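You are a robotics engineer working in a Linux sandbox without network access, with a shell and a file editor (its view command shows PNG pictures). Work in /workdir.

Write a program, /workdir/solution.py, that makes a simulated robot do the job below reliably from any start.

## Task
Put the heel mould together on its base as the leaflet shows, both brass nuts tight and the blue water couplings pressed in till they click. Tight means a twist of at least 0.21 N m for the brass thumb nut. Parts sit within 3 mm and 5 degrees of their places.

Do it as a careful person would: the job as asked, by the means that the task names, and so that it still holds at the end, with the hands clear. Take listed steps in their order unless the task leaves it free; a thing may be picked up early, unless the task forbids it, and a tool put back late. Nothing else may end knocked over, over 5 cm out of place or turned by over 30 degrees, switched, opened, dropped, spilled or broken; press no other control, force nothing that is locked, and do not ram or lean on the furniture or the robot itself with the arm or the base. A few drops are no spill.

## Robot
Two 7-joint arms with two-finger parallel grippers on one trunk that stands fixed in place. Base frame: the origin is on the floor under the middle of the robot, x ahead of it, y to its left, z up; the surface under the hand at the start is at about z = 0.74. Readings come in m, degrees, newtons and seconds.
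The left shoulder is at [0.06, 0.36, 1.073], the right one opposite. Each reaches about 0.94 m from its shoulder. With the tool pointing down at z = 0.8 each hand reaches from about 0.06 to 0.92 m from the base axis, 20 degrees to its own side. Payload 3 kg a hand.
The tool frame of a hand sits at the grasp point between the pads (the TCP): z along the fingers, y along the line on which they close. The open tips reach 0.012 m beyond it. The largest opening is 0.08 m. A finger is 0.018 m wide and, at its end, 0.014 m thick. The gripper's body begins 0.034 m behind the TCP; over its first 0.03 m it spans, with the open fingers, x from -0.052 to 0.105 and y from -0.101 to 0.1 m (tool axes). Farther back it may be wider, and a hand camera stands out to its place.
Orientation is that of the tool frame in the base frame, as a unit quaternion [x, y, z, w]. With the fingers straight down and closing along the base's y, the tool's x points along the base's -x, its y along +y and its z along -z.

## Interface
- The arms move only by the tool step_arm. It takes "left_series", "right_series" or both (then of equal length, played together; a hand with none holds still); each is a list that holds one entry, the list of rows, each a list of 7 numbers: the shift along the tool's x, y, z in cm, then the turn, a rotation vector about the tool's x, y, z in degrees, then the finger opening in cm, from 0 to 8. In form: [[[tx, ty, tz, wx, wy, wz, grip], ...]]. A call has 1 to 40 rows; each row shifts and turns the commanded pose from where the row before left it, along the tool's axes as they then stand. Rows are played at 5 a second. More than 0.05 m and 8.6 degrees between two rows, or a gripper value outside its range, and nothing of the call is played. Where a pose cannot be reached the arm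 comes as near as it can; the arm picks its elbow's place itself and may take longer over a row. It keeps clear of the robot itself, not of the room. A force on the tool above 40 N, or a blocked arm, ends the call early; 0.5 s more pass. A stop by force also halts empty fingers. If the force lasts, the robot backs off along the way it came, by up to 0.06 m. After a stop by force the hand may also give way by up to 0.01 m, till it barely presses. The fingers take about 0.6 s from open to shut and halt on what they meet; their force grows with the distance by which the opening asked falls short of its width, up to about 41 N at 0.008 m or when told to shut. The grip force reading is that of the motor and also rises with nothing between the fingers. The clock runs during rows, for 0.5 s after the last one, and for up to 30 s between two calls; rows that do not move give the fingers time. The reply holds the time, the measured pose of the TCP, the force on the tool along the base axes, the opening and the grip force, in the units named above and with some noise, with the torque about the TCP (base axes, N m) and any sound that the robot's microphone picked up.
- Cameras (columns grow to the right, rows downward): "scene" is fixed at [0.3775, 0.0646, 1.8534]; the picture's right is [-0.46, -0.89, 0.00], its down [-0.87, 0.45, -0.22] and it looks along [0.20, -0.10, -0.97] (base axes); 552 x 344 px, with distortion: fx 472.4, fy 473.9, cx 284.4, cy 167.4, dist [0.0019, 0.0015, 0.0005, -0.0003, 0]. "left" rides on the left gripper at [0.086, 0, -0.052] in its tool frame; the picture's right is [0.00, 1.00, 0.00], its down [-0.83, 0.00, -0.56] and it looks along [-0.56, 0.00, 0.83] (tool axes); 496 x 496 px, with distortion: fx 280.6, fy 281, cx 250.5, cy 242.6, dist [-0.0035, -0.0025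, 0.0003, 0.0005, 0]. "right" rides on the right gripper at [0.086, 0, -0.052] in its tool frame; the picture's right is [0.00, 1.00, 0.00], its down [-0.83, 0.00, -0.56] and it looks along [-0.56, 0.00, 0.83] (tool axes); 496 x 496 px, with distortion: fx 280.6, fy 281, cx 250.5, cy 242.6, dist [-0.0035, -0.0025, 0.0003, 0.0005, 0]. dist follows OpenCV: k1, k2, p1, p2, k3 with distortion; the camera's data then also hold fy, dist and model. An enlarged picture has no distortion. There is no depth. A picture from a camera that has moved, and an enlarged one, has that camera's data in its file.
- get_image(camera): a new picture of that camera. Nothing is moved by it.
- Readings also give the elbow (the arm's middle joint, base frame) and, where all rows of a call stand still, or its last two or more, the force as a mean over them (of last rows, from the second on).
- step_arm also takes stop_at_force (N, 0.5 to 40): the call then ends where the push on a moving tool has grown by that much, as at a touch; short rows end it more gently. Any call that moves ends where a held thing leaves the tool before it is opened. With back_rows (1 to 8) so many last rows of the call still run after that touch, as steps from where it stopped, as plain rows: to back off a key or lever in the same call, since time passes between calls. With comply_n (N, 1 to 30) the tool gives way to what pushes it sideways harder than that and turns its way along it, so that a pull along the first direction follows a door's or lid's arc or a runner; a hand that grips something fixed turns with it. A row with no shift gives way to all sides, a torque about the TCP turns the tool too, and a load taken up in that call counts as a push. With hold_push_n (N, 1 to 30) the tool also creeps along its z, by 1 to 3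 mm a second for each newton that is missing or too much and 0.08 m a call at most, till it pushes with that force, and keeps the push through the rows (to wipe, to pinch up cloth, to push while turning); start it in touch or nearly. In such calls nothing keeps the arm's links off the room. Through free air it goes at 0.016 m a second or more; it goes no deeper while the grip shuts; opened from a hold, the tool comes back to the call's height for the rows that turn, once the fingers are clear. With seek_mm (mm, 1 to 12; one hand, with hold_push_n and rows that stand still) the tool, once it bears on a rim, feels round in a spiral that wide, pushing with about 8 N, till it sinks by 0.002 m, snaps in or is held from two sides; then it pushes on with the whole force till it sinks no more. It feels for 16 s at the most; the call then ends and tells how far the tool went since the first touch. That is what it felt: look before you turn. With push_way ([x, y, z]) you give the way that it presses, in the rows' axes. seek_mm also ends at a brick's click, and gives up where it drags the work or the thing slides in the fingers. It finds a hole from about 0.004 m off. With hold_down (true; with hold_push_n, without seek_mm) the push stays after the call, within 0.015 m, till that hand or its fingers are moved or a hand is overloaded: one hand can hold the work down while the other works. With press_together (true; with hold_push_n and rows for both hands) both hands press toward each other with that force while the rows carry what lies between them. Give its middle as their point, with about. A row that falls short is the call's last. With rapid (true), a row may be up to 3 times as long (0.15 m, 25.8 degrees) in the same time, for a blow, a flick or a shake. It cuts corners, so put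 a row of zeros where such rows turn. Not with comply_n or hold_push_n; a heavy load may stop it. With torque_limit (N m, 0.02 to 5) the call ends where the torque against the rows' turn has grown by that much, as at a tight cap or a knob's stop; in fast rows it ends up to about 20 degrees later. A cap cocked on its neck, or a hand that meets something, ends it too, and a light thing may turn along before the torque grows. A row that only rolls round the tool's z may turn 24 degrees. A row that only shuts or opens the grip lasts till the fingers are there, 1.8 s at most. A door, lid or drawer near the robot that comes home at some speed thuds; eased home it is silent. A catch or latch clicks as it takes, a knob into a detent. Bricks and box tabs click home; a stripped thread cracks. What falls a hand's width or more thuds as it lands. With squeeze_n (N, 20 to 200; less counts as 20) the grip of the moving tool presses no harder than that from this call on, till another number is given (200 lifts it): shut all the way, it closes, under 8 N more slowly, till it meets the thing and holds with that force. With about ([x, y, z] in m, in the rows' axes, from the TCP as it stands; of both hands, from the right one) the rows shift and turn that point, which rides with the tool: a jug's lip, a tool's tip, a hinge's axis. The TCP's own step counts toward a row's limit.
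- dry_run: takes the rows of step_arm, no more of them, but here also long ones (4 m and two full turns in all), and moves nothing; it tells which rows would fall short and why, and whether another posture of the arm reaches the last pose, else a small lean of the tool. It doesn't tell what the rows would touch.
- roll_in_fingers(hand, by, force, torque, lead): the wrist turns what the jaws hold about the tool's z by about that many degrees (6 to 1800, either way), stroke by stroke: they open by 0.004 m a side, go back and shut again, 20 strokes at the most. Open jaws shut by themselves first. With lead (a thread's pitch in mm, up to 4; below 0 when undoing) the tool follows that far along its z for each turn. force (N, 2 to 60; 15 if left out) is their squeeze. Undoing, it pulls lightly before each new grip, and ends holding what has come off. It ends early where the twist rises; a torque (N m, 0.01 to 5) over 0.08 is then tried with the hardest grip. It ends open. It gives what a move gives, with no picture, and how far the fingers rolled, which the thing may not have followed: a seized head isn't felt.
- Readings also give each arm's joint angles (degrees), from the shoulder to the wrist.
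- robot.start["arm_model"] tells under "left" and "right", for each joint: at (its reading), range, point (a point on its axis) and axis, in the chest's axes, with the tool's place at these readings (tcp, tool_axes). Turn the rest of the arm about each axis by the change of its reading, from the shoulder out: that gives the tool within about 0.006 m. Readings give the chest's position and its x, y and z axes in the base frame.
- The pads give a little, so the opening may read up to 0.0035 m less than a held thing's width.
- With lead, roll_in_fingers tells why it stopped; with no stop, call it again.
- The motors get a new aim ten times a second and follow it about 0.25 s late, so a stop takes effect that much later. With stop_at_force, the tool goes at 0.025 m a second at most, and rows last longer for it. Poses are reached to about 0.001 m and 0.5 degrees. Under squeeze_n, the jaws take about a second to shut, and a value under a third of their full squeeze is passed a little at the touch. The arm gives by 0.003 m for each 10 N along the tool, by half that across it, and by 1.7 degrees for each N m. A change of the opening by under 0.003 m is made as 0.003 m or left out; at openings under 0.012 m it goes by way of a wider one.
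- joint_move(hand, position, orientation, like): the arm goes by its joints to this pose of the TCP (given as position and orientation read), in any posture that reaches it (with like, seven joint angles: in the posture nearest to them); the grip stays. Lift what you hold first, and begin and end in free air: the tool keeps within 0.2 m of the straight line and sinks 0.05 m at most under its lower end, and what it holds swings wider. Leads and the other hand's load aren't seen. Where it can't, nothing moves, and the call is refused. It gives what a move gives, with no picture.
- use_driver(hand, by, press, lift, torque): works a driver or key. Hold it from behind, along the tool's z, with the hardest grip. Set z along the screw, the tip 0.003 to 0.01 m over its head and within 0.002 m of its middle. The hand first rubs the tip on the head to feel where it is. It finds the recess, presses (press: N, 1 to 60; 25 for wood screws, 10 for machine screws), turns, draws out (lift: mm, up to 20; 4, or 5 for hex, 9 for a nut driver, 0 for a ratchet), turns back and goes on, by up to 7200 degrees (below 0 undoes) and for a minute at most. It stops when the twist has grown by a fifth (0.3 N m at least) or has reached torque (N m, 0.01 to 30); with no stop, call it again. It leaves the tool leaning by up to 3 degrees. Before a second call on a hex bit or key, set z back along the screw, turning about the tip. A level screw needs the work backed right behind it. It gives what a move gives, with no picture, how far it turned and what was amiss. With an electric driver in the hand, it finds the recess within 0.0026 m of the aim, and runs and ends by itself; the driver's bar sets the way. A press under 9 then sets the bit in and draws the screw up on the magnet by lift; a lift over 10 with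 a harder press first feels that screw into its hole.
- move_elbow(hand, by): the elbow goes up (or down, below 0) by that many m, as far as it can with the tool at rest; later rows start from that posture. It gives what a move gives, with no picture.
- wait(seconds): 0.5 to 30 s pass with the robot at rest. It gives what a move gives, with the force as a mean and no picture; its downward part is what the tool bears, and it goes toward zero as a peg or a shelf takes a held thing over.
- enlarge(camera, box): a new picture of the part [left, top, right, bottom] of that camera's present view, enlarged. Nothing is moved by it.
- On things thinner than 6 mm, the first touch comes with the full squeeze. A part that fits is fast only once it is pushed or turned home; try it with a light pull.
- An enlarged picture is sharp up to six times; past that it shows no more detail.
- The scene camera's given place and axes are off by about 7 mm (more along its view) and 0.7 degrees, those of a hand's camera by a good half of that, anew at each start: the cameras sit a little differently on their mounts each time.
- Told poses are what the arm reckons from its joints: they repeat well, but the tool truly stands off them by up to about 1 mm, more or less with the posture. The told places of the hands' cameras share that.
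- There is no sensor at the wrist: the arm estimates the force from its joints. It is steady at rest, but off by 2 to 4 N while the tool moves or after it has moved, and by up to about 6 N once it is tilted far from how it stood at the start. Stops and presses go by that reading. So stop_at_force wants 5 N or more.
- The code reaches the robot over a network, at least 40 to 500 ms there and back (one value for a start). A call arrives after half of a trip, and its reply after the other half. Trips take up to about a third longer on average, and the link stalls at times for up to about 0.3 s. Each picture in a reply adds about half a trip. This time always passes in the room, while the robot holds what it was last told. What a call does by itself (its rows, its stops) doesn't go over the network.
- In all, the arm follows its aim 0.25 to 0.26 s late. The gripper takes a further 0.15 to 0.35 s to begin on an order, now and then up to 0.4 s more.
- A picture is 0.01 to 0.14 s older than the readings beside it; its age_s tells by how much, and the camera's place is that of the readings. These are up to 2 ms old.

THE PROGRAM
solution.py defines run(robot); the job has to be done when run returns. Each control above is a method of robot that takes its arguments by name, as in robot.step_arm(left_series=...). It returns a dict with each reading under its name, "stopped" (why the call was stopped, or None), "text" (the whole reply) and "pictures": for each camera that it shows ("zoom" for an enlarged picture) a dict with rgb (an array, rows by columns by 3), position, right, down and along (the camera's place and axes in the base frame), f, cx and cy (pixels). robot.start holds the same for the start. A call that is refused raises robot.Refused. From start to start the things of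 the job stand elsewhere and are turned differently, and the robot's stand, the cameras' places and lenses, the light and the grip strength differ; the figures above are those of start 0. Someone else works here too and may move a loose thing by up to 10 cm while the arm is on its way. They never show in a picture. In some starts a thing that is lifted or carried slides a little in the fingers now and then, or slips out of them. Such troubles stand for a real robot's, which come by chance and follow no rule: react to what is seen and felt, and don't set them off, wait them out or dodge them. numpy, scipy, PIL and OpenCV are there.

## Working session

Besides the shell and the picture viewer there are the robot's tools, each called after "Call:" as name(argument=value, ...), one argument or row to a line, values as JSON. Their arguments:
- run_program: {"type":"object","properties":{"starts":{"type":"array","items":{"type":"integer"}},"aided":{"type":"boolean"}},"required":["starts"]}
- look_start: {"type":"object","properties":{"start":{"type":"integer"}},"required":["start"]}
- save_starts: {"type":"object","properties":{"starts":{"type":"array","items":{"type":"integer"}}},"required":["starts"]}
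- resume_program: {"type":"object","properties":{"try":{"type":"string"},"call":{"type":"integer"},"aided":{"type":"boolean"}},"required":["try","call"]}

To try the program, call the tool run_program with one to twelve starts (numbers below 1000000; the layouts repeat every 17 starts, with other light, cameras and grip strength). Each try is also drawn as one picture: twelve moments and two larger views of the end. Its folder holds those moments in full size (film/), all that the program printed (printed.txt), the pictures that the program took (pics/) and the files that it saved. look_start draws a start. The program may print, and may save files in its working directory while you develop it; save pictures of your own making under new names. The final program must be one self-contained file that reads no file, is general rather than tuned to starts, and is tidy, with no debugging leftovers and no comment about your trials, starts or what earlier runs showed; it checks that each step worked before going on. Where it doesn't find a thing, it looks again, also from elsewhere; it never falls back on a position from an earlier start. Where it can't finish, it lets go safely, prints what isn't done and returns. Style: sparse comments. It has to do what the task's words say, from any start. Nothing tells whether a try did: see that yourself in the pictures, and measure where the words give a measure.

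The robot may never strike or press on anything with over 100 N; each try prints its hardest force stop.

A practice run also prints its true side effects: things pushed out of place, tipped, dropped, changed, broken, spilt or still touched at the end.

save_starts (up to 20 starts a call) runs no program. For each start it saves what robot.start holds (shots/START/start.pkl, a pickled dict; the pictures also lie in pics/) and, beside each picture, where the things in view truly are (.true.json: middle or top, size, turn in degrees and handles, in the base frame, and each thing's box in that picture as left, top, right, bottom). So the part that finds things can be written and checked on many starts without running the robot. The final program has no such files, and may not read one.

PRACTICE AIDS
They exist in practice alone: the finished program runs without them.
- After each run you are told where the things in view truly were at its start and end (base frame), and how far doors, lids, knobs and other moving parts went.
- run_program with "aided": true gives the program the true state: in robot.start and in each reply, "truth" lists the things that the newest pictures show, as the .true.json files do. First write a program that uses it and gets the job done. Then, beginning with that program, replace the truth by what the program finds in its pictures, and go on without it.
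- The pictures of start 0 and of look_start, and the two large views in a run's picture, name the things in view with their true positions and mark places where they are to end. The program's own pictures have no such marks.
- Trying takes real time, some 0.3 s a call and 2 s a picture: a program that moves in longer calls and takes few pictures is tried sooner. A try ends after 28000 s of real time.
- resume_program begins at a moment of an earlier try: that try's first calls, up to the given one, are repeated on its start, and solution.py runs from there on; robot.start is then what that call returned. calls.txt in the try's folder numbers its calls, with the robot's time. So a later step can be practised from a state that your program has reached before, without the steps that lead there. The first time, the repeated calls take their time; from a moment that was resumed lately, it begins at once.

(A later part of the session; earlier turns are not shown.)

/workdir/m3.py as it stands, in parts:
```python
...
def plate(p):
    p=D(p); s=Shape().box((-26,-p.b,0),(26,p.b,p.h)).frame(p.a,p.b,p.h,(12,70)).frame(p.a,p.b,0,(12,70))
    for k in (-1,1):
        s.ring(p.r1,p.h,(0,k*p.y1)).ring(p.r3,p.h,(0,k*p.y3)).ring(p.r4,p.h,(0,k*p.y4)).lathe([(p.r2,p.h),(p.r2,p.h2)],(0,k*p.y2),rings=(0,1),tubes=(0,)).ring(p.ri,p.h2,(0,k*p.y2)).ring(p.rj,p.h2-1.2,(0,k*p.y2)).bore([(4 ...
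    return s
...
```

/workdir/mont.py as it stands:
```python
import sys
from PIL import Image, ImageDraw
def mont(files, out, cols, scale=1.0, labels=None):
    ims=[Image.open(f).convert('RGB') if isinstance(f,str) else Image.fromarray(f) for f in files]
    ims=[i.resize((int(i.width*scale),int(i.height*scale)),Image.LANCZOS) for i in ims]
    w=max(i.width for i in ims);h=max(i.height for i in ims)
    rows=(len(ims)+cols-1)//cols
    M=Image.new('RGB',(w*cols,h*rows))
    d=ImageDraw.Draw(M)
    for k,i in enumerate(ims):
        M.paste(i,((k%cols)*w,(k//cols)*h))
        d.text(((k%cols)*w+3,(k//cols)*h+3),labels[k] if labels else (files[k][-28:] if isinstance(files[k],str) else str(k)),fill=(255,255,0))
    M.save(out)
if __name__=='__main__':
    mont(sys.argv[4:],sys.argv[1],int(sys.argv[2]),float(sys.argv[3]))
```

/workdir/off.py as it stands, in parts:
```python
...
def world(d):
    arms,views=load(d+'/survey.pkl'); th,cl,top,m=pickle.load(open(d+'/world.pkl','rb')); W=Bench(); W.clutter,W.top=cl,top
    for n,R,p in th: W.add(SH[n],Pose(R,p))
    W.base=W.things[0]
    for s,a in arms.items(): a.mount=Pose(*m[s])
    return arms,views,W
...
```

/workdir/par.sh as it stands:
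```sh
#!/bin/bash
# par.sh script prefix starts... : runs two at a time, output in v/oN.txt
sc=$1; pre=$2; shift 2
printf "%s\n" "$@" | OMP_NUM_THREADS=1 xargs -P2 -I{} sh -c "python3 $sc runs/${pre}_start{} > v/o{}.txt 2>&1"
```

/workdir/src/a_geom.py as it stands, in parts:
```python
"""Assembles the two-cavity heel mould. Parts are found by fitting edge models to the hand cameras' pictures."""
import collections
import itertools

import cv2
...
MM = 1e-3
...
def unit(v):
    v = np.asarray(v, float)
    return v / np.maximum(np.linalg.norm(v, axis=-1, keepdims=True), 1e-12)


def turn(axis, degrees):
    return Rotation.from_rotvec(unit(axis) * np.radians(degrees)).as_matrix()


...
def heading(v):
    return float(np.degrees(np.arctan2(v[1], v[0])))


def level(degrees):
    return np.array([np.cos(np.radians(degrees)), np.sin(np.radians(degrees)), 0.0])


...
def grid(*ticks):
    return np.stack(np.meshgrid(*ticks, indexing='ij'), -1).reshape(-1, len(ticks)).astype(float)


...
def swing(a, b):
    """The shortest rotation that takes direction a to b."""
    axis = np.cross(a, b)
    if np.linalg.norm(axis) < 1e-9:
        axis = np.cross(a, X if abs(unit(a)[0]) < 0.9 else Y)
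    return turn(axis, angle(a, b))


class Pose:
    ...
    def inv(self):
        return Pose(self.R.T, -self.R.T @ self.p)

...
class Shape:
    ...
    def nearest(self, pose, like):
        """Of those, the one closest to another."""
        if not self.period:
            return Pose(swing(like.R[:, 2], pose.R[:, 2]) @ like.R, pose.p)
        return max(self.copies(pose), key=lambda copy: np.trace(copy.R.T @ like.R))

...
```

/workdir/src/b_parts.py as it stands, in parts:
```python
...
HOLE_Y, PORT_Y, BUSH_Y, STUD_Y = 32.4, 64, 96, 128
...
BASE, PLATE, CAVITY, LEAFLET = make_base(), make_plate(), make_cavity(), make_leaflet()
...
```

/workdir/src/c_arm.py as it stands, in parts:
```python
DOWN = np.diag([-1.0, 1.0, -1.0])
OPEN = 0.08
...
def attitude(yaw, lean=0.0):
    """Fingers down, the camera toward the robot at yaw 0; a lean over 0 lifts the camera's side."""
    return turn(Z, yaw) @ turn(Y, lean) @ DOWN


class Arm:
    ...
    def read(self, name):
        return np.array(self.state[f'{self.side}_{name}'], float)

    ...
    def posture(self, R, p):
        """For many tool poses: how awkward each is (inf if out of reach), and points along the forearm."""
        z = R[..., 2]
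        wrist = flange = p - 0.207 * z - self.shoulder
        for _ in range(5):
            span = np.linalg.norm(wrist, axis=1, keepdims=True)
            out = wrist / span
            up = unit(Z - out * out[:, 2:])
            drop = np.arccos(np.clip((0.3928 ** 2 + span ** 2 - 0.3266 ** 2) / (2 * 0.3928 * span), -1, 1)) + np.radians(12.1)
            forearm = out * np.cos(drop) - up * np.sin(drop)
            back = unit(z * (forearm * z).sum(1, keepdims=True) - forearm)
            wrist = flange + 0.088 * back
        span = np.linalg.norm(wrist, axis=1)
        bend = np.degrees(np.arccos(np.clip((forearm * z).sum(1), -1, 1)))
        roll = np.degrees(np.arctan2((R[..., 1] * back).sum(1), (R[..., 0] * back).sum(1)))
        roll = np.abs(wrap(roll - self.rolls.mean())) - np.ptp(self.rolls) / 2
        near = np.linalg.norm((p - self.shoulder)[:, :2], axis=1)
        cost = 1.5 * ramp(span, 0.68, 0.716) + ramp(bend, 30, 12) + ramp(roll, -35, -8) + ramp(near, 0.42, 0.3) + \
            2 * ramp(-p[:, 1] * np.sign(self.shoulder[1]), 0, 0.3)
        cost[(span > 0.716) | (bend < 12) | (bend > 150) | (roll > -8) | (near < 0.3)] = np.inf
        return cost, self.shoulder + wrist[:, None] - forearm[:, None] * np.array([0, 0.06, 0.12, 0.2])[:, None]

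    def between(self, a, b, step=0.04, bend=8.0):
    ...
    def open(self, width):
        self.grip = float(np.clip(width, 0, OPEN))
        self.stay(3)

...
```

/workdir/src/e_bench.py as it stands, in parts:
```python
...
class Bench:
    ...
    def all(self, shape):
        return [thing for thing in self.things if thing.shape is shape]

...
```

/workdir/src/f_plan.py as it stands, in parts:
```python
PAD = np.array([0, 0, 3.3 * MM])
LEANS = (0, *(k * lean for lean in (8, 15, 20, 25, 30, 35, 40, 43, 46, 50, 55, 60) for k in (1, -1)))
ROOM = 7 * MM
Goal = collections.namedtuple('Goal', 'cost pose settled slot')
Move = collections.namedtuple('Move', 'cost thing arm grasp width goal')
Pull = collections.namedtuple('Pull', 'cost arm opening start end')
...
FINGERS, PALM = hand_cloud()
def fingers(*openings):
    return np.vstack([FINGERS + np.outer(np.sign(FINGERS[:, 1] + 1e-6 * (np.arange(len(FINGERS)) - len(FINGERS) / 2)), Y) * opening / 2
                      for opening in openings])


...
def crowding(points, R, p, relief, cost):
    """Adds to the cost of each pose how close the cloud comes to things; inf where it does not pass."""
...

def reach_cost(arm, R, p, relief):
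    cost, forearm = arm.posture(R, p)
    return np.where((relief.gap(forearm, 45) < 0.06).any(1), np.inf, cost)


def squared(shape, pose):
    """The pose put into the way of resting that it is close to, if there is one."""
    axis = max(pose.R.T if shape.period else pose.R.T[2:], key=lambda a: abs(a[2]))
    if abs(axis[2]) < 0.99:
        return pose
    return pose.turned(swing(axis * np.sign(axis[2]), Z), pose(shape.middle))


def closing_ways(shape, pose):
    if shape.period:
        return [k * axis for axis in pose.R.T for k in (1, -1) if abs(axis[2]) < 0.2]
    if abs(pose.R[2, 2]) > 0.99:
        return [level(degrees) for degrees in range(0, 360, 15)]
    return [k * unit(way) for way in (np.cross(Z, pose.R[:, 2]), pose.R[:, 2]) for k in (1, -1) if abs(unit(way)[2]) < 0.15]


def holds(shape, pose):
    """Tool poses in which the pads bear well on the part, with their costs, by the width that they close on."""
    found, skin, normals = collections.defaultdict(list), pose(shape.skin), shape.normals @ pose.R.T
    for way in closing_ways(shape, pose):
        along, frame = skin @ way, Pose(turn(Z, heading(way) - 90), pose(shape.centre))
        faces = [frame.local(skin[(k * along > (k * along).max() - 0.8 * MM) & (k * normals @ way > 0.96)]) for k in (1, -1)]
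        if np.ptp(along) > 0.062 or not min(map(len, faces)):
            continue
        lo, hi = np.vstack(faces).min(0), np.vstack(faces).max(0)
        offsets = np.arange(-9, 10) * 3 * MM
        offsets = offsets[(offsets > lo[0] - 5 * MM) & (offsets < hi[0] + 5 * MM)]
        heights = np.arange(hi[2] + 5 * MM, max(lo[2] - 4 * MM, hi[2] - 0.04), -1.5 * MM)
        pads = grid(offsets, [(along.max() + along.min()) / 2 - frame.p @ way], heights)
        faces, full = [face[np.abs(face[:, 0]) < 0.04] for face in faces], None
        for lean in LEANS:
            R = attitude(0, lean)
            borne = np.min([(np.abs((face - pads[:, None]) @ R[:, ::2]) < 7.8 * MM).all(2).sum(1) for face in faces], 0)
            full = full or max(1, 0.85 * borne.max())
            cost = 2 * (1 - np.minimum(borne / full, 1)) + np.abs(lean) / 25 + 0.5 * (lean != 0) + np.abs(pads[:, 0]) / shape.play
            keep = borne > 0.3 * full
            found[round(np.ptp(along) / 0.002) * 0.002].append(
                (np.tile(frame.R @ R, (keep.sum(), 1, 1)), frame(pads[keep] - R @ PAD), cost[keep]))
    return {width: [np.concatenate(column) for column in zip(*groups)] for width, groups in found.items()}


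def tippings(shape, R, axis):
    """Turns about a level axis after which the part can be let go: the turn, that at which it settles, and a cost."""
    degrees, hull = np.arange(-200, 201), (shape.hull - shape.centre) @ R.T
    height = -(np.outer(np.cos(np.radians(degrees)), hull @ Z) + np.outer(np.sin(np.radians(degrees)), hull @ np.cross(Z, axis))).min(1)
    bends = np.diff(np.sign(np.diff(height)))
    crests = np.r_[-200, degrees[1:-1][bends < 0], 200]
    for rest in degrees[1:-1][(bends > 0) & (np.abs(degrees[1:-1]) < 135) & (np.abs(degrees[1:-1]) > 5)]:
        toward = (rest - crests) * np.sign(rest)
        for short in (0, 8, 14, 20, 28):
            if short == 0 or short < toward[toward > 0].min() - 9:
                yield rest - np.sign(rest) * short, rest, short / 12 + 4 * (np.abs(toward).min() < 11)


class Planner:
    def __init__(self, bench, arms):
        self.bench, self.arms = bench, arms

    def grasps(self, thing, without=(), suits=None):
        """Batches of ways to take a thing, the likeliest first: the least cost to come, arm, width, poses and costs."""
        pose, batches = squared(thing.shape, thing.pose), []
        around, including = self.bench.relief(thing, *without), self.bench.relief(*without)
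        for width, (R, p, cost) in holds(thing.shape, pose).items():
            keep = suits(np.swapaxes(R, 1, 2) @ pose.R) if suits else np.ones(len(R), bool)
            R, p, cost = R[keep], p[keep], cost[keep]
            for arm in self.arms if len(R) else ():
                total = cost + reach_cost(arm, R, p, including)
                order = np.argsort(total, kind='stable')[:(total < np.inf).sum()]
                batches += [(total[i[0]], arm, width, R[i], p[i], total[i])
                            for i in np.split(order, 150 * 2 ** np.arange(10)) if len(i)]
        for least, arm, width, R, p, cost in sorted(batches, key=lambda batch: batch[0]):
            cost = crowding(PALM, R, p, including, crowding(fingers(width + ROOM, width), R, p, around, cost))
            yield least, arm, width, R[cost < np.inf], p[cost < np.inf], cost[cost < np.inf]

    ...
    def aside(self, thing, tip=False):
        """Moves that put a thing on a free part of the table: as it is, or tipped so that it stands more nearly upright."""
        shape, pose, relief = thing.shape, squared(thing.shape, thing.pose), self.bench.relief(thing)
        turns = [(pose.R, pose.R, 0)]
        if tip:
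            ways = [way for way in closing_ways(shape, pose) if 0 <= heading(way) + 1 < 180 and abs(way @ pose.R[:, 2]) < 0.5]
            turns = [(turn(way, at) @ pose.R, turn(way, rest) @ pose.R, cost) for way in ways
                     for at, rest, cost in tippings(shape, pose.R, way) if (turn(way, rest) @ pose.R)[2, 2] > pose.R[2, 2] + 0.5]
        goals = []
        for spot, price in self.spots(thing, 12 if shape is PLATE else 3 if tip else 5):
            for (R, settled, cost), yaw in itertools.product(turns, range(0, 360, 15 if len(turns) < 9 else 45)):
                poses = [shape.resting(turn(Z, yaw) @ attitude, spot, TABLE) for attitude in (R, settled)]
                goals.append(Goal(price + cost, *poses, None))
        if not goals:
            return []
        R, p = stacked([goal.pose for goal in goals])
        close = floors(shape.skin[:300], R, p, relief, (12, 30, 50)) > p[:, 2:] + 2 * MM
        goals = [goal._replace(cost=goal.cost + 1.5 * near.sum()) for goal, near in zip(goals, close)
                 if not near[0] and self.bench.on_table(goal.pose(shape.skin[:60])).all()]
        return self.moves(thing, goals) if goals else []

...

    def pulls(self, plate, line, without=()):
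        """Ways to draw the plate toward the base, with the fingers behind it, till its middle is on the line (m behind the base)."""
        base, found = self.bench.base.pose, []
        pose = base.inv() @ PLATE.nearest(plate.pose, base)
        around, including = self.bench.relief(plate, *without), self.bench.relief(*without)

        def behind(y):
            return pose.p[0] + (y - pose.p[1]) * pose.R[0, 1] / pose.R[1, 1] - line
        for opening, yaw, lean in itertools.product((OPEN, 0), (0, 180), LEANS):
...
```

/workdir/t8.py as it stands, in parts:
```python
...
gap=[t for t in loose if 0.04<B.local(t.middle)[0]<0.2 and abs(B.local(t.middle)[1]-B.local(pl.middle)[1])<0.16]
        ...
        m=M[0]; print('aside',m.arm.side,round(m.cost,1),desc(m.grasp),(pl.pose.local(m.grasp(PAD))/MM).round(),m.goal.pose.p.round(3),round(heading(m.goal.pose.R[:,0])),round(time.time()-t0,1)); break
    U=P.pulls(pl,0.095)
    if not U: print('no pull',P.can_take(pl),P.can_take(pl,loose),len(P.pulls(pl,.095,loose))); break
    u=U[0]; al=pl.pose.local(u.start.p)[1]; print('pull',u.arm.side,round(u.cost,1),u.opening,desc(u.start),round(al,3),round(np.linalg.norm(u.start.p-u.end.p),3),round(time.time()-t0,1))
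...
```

View /workdir/v/a.png

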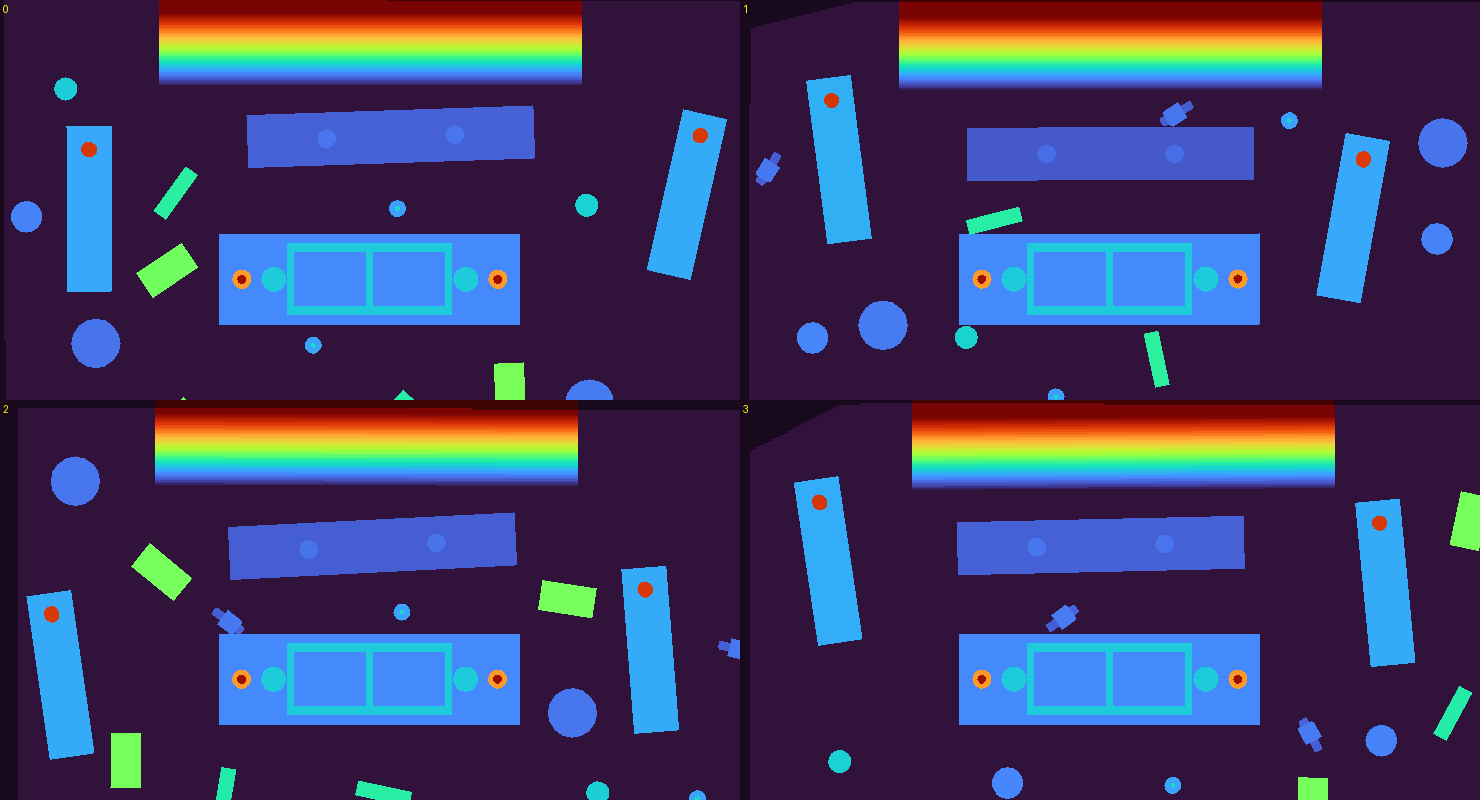

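```bash
cd /workdir && ls runs/014_start34/film | head -20; python3 -c "
from PIL import Image; im=Image.open('runs/014_start34/film.png'); print(im.size)"
```

```text
00_0s.png
01_13s.png
02_32s.png
03_44s.png
04_62s.png
05_83s.png
06_96s.png
07_115s.png
08_130s.png
09_148s.png
10_179s.png
11_189s.png
(1280, 1000)
```

View /workdir/runs/014_start34/film.png

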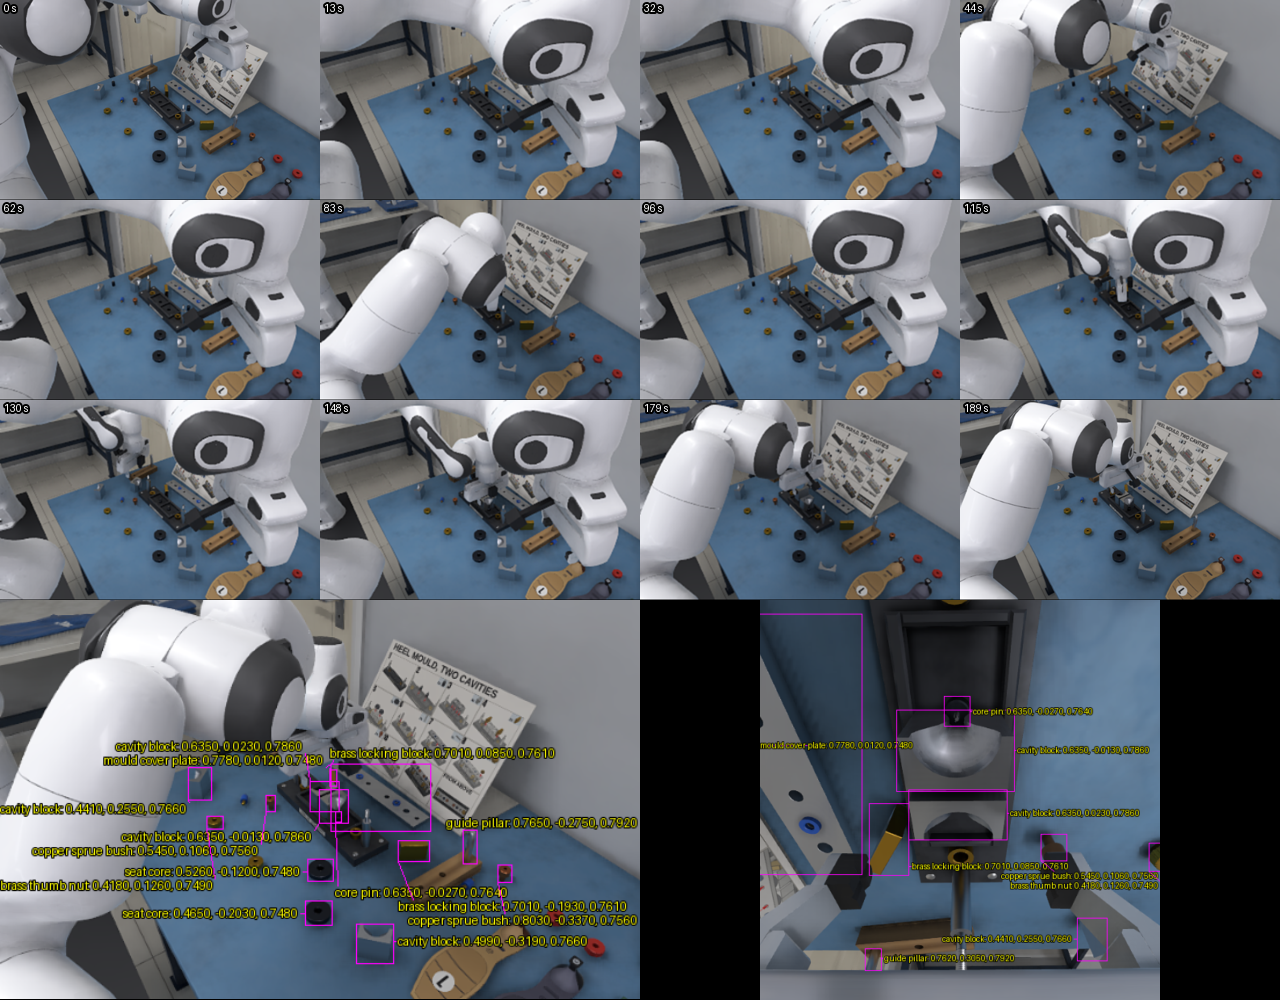

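```bash
cd /workdir && python3 - <<'E'
p='/workdir/src/c_arm.py'; s=open(p).read()
s=s.replace('''        return cost, self.shoulder + wrist[:, None] - forearm[:, None] * np.array([0, 0.06, 0.12, 0.2])[:, None]
''','''        bulge = unit(np.cross(z, forearm)) * np.sign(self.shoulder[1])
        return cost, self.shoulder + np.stack([wrist - a * forearm + b * bulge for a in (0, 0.08, 0.16) for b in (0, 0.075)], 1)
''')
s=s.replace("how awkward each is (inf if out of reach), and points along the forearm.","how awkward each is (inf if out of reach), and points in the wrist and forearm.")
open(p,'w').write(s)

p='/workdir/src/f_plan.py'; s=open(p).read()
old=s[s.index("def reach_cost"):s.index("def squared")]
s=s.replace(old,'''def headroom(forearm, relief):
    return np.minimum(relief.gap(forearm, 28) - 0.058, relief.gap(forearm, 52) - 0.03).min(1)


def reach_cost(arm, R, p, relief):
    cost, forearm = arm.posture(R, p)
    return np.where(headroom(forearm, relief) < 0, np.inf, cost)


''')
old=s[s.index("def closing_ways"):s.index("def tippings")]
s=s.replace(old,'''def closing_ways(shape, pose):
    if shape.period:
        return [k * axis for axis in pose.R.T for k in (1, -1) if abs(axis[2]) < 0.2]
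    start = heading(pose.R[:, 2]) if abs(pose.R[2, 2]) < 0.99 else 0
    return [level(start + degrees) for degrees in range(0, 360, 15)]


@functools.lru_cache(500)
def pad_places(shape, attitude_):
    """For a part in this attitude, its centre at the origin and the jaws closing along y: the width, and rows of
    a lean, a place of the pads and a cost. A small part with no faces square to the jaws is simply pinched."""
    R = np.reshape(attitude_, (3, 3))
    skin, normals, extra = (shape.skin - shape.centre) @ R.T, shape.normals @ R[1], 0
    along, rows, full = skin[:, 1], [], None
    faces = [skin[(k * along > (k * along).max() - 0.8 * MM) & (k * normals > 0.98) & (np.abs(skin[:, 0]) < 0.05)] for k in (1, -1)]
    if not min(map(len, faces)):
        faces, extra = [grid(*[(-2 * MM, 0, 2 * MM)] * 3)], 4
    if np.ptp(along) > 0.062 or extra and shape.radius > 0.022:
        return 0, np.zeros((0, 5))
    lo, hi = np.vstack(faces).min(0), np.vstack(faces).max(0)
    offsets = np.arange(-13, 14) * 3 * MM
    pads = grid(offsets[(offsets > lo[0] - 5 * MM) & (offsets < hi[0] + 5 * MM)], [(along.max() + along.min()) / 2],
                np.arange(hi[2] + 5 * MM, max(lo[2] - 4 * MM, hi[2] - 0.04), -1.5 * MM))
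    for lean in LEANS:
        borne = np.min([(np.abs((face - pads[:, None]) @ attitude(0, lean)[:, ::2]) < 7.8 * MM).all(2).sum(1) for face in faces], 0)
        full = full or max(1, 0.85 * borne.max())
        cost = extra + 2 * (1 - np.minimum(borne / full, 1)) + abs(lean) / 25 + 0.5 * (lean != 0) + np.abs(pads[:, 0]) / shape.play
        rows.append(np.c_[np.full(len(pads), lean), pads, cost][borne > 0.3 * full])
    return np.ptp(along), np.vstack(rows)


def holds(shape, pose):
    """Tool poses that hold the part, with their costs, by the width that they close on."""
    found = collections.defaultdict(list)
    for way in closing_ways(shape, pose):
        frame = Pose(turn(Z, heading(way) - 90), pose(shape.centre))
        R = frame.R.T @ pose.R
        width, rows = pad_places(shape, tuple(np.round(R if shape.period else swing(Z, R[:, 2]), 3).ravel() + 0.0))
        if len(rows):
            R = frame.R @ Rotation.from_rotvec(np.outer(np.radians(rows[:, 0]), Y)).as_matrix() @ DOWN
            found[round(width / 0.002) * 0.002].append((R, frame(rows[:, 1:4]) - R @ PAD, rows[:, 4]))
    return {width: [np.concatenate(column) for column in zip(*groups)] for width, groups in found.items()}


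''')
s=s.replace('''        self.bench, self.arms = bench, arms
''','''        self.bench, self.arms, self.failed = bench, arms, []
''')
s=s.replace('''            R, p, cost = R[keep], p[keep], cost[keep]
            for arm''','''            R, p, cost = R[keep], p[keep], cost[keep]
            for grasp in self.failed:
                cost = cost + 1.5 * (np.linalg.norm(p - grasp.p, axis=1) < 0.02) * ((R * grasp.R).sum((1, 2)) > 2.85)
            for arm''')
s=s.replace('''            ways = [way for way in closing_ways(shape, pose) if 0 <= heading(way) + 1 < 180 and abs(way @ pose.R[:, 2]) < 0.5]''',
'''            ways = [way for way in closing_ways(shape, pose) if 0 <= heading(way) + 1 < 180 and abs(way @ pose.R[:, 2]) < 0.05]''')
old=s[s.index("    def pulls("):]
s=s.replace(old,'''    def pulls(self, plate, without=()):
        """Ways to draw the plate toward the base, with fingers behind its edge or behind one of its rings."""
        base, found = self.bench.base.pose, []
        pose = base.inv() @ PLATE.nearest(plate.pose, base)
        around, including = self.bench.relief(plate, *without), self.bench.relief(*without)
        hooks = [(OPEN, 0.026, 3 * MM, 12 * MM, np.arange(-6, 7) * 0.015), (0, 0.026, 3 * MM, 12 * MM, np.arange(-8, 9) * 0.015),
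                 (0, 0.009, 13.5 * MM, 16 * MM, np.array([-PORT_Y, PORT_Y]) * MM)]

        def behind(along):
            return pose((0, along, 0))[0] - PLATE_LINE
        for (opening, catch, low, high, places), yaw, lean in itertools.product(hooks, (0, 180), LEANS):
            R, tips, stops, cost = attitude(yaw, lean), fingers(opening), [], []
            height = low - (tips @ R[2]).min()
            x = PLATE_LINE + catch - (tips @ R[0])[tips @ R[2] + height < high].min()
            for along in places:
                feet = along + np.array([-1, 1]) * (opening / 2 + 7 * MM)
                if abs(along) < opening / 2 - 5 * MM:
                    stop, gain = 0, behind(0) + abs(behind(feet[0]) - behind(feet[1]))
                else:
                    inner, gain = min(feet, key=abs), min((behind(np.sign(along) * 0.143) + 0.014) / 2, behind(0))
                    stop = behind(inner) - gain * (1 + abs(inner) / 0.143)
                back = max(map(behind, feet)) + 5 * MM
                stops.append([(x + way, pose((0, along, 0))[1], height) for way in (back, (back + stop) / 2, stop)])
                cost.append(abs(lean) / 25 + abs(along) / 0.05 + (opening == 0) + low / 0.005 - gain / 0.005 if gain > 3 * MM else np.inf)
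            stops, Rs, sink = base(stops), np.tile(base.R @ R, (len(stops), 1, 1)), -2.5 * MM * (low > 0.01) * Z
            for arm in self.arms:
                total = np.array(cost)
                for i, relief in enumerate((including, around, around)):
                    total = total + reach_cost(arm, Rs, stops[:, i], relief) * (i == 0 or 1e-9)
                    total = crowding(np.vstack([tips, PALM]), Rs, stops[:, i], relief, total)
                found += [Pull(total[i], arm, opening, Pose(Rs[i], stops[i, 0] + sink), Pose(Rs[i], stops[i, 2] + sink))
                          for i in np.flatnonzero(total < np.inf)]
        return sorted(found, key=lambda pull: pull.cost)
''')
s=s.replace("ROOM = 7 * MM\n","ROOM = 7 * MM\nPLATE_LINE = 0.095\n")
open(p,'w').write(s)
p='/workdir/src/a_geom.py'; s=open(p).read()
s=s.replace("import collections\n","import collections\nimport functools\n"); open(p,'w').write(s)
E
sed -i 's/P.pulls(pl,0.095)/P.pulls(pl)/; s/P.pulls(pl,.095,loose)/P.pulls(pl,loose)/' t8.py
./par.sh t8.py 012 34 40 42 46 47 49; ./par.sh t8.py 013 18 19 20 21 22 24 26 27 28 31 33; for s in 34 18 19 20 21 22 40 24 42 26 27 28 46 47 31 49 33; do echo "== $((s%17)) $(grep -o 'False' v/o$s.txt | head -1) $(grep -v -e '^base' -e now v/o$s.txt | cut -c1-62| tr '\n' '|')"; done
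```

```text
== 0  pull left -7.7 0.08 yaw -180 lean 30 z 18 -0.002 0.055 1.2|aside left 2.4 yaw -90 lean 0 z 17 [ 0.  0. 13.] [ 0.326 -0.13|
== 1  pull left -6.4 0.08 yaw 180 lean 25 z 18 0.0 0.051 0.9|aside left 2.5 yaw -90 lean 0 z 17 [ 0.  0. 13.] [ 0.356 -0.13|
== 2 False no pull False False 0|
== 3  pull left -3.8 0.08 yaw -180 lean 25 z 18 0.032 0.043 0.9|aside left 4.0 yaw 90 lean 25 z 16 [ 0.  0. 13.] [0.344 0.07  |
== 4  pull left -7.2 0.08 yaw 180 lean 25 z 18 0.002 0.053 0.9|aside left 2.2 yaw -90 lean 0 z 17 [ 0.  0. 13.] [ 0.334 -0.03|
== 5  pull right -7.7 0.08 yaw -0 lean -15 z 17 -0.002 0.049 1.1|aside right 2.5 yaw 90 lean 15 z 15 [ 0.  0. 12.] [ 0.312 -0.0|
== 6  pull right -1.8 0.08 yaw 180 lean 25 z 18 0.001 0.026 1.1|aside right 3.2 yaw -90 lean 15 z 15 [ 0.  0. 12.] [ 0.328 -0.|
== 7  pull right -5.8 0.08 yaw 0 lean -15 z 17 0.015 0.048 1.1|aside right 3.7 yaw -90 lean 15 z 15 [ 0.  0. 12.] [0.262 0.04|
== 8  pull right -7.8 0.08 yaw 0 lean -15 z 17 -0.001 0.053 1.1|aside right 4.6 yaw 90 lean 0 z 15 [ 0.  0. 12.] [0.372 0.226 |
== 9  pull right -4.4 0.08 yaw 0 lean -15 z 17 -0.0 0.035 1.2|aside right 1.9 yaw 90 lean 0 z 17 [ 0.  0. 13.] [0.342 0.026 |
== 10  pull right -4.2 0.08 yaw -180 lean 20 z 17 0.0 0.035 1.2|aside left 3.7 yaw -90 lean 0 z 17 [ 0.  0. 13.] [ 0.28  -0.06|
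== 11  pull right -6.5 0.08 yaw 0 lean -15 z 17 -0.002 0.045 1.2|aside right 2.8 yaw 90 lean 0 z 17 [ 0.  0. 13.] [0.272 0.104 |
== 12  pull right -4.2 0.08 yaw 0 lean -15 z 17 -0.0 0.035 1.2|aside right 2.6 yaw 90 lean 0 z 17 [ 0.  0. 13.] [0.312 0.038 |
== 13  aside left 6.7 yaw -84 lean -8 z 18 [ 0. 15. 15.] [ 0.292 -0.0|
== 14  pull left -6.6 0.08 yaw -0 lean -15 z 17 0.001 0.045 1.1|aside left 2.3 yaw -90 lean 0 z 17 [ 0.  0. 13.] [ 0.336 -0.02|
== 15  pull right -7.3 0.08 yaw -180 lean 25 z 18 0.002 0.05 1.1|aside right 2.4 yaw 90 lean 0 z 17 [ 0.  0. 13.] [0.334 0.06  |
== 16  pull left -5.0 0.08 yaw 180 lean 25 z 18 -0.001 0.045 0.9|aside left 3.3 yaw 90 lean 25 z 16 [ 0.  0. 13.] [0.33  0.064 |
```

```bash
cd /workdir && cat > t9.py <<'E'
exec(open('off.py').read())
arms,v,W=world('runs/013_start19'); P=Planner(W,list(arms.values())); a=arms['left']
pl=W.all(PLATE)[0]; B=W.base.pose; rel=W.relief(); print(a.shoulder,pl.pose.p,W.all(LEAFLET)[0].pose.p-B.p)
ring=PLATE.nearest(pl.pose,B)((0,.064,0)); print(ring)
for yaw in (0,180):
  for lean in (15,20,25,30,35,40):
    lean=lean if yaw else -lean
    R=attitude(yaw,lean); tips=fingers(0); h=.0135-(tips@R[2]).min(); x=.014-(tips@R[0])[tips@R[2]+h<.016].min()
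    out=[]
    for dx in (0,-.025,-.05):
        p=(ring+(x+dx,0,h))[None]; c,f=a.posture(R[None],p)
        out.append((round(c[0],1),round(headroom(f,rel)[0],3),crowding(np.vstack([tips,PALM]),R[None],p,rel if dx==0 else W.relief(pl),np.zeros(1))[0]))
    print(yaw,lean,round(x,4),round(h,4),np.array(out).ravel(),((f[0,:2]-B.p)/MM).round().ravel())
E
python3 t9.py
```

```text
[0.0602 0.3601 1.073 ] [0.87780232 0.0827353  0.74067374] [ 0.19477523 -0.00041242 -0.00003406]
[0.87565484 0.14669917 0.74056729]
0 -15 0.0194 0.0274 [  inf 0.093   inf 1.3   0.093 0.    0.4   0.065 0.   ] [-23.  74. 207. -49.   3. 200.]
0 -20 0.0191 0.0278 [  inf 0.081   inf 0.8   0.053 0.    0.    0.054 0.   ] [-37.  79. 195. -65.  10. 185.]
0 -25 0.0181 0.0281 [1.3   0.04    inf 0.6   0.041   inf 0.5   0.042 0.   ] [-48.  87. 184. -82.  22. 168.]
0 -30 0.0171 0.0283 [1.2   0.028   inf 0.6   0.03    inf 0.8   0.032   inf] [-55.  98. 174. -96.  40. 150.]
0 -35 0.016 0.0284 [1.4   0.016   inf 0.9   0.02    inf 1.    0.06    inf] [ -65.  102.  161. -107.   47.  132.]
0 -40 0.0149 0.0283 [ 1.4   -0.024    inf  0.8    0.02     inf  0.7    0.042    inf] [ -85.   89.  139. -115.   26.  114.]
180 15 0.0198 0.0274 [  inf 0.093   inf 1.4   0.093 0.    0.4   0.065 0.   ] [-23.  74. 207. -48.   3. 200.]
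180 20 0.0188 0.0278 [  inf 0.081   inf 0.8   0.053 0.    0.    0.054 0.   ] [-37.  79. 195. -66.  11. 185.]
180 25 0.0176 0.0281 [1.3   0.04    inf 0.6   0.041 0.    0.5   0.042 0.   ] [-48.  87. 184. -82.  22. 168.]
180 30 0.0171 0.0283 [1.2   0.028   inf 0.6   0.03  0.    0.8   0.032 0.   ] [-55.  98. 174. -96.  40. 150.]
180 35 0.016 0.0284 [1.4   0.016   inf 0.9   0.02  0.    1.    0.06  1.4  ] [ -65.  102.  161. -107.   47.  132.]
180 40 0.0149 0.0283 [ 1.4   -0.024    inf  0.8    0.02   0.     0.7    0.042    inf] [ -85.   89.  139. -115.   26.  114.]
```

```bash
cd /workdir && ls && wc -l src/* && cat build.sh
```

```text
build.sh
dev.py
e1.py
e2.py
e3.py
e4.py
e5.py
e6.py
lib0.py
m1.py
m2.pkl
m2.py
m3.py
m4.py
m5.py
meas.py
mk.sh
mont.py
off.py
ortho.py
par.sh
pics
rot.py
runs
shots
solution.py
src
start0
t1.py
t2.py
t3.py
t4.py
t5.py
t6.py
t7.py
t8.py
t9.py
tmp.pkl
v
  229 src/a_geom.py
    4 src/a_note.py
  113 src/b_parts.py
  150 src/c_arm.py
  209 src/d_sight.py
  273 src/e_bench.py
  273 src/f_plan.py
   36 src/h_job.py
 1287 total
#!/bin/bash
cat src/[a-y]_*.py "$@" > solution.py
```

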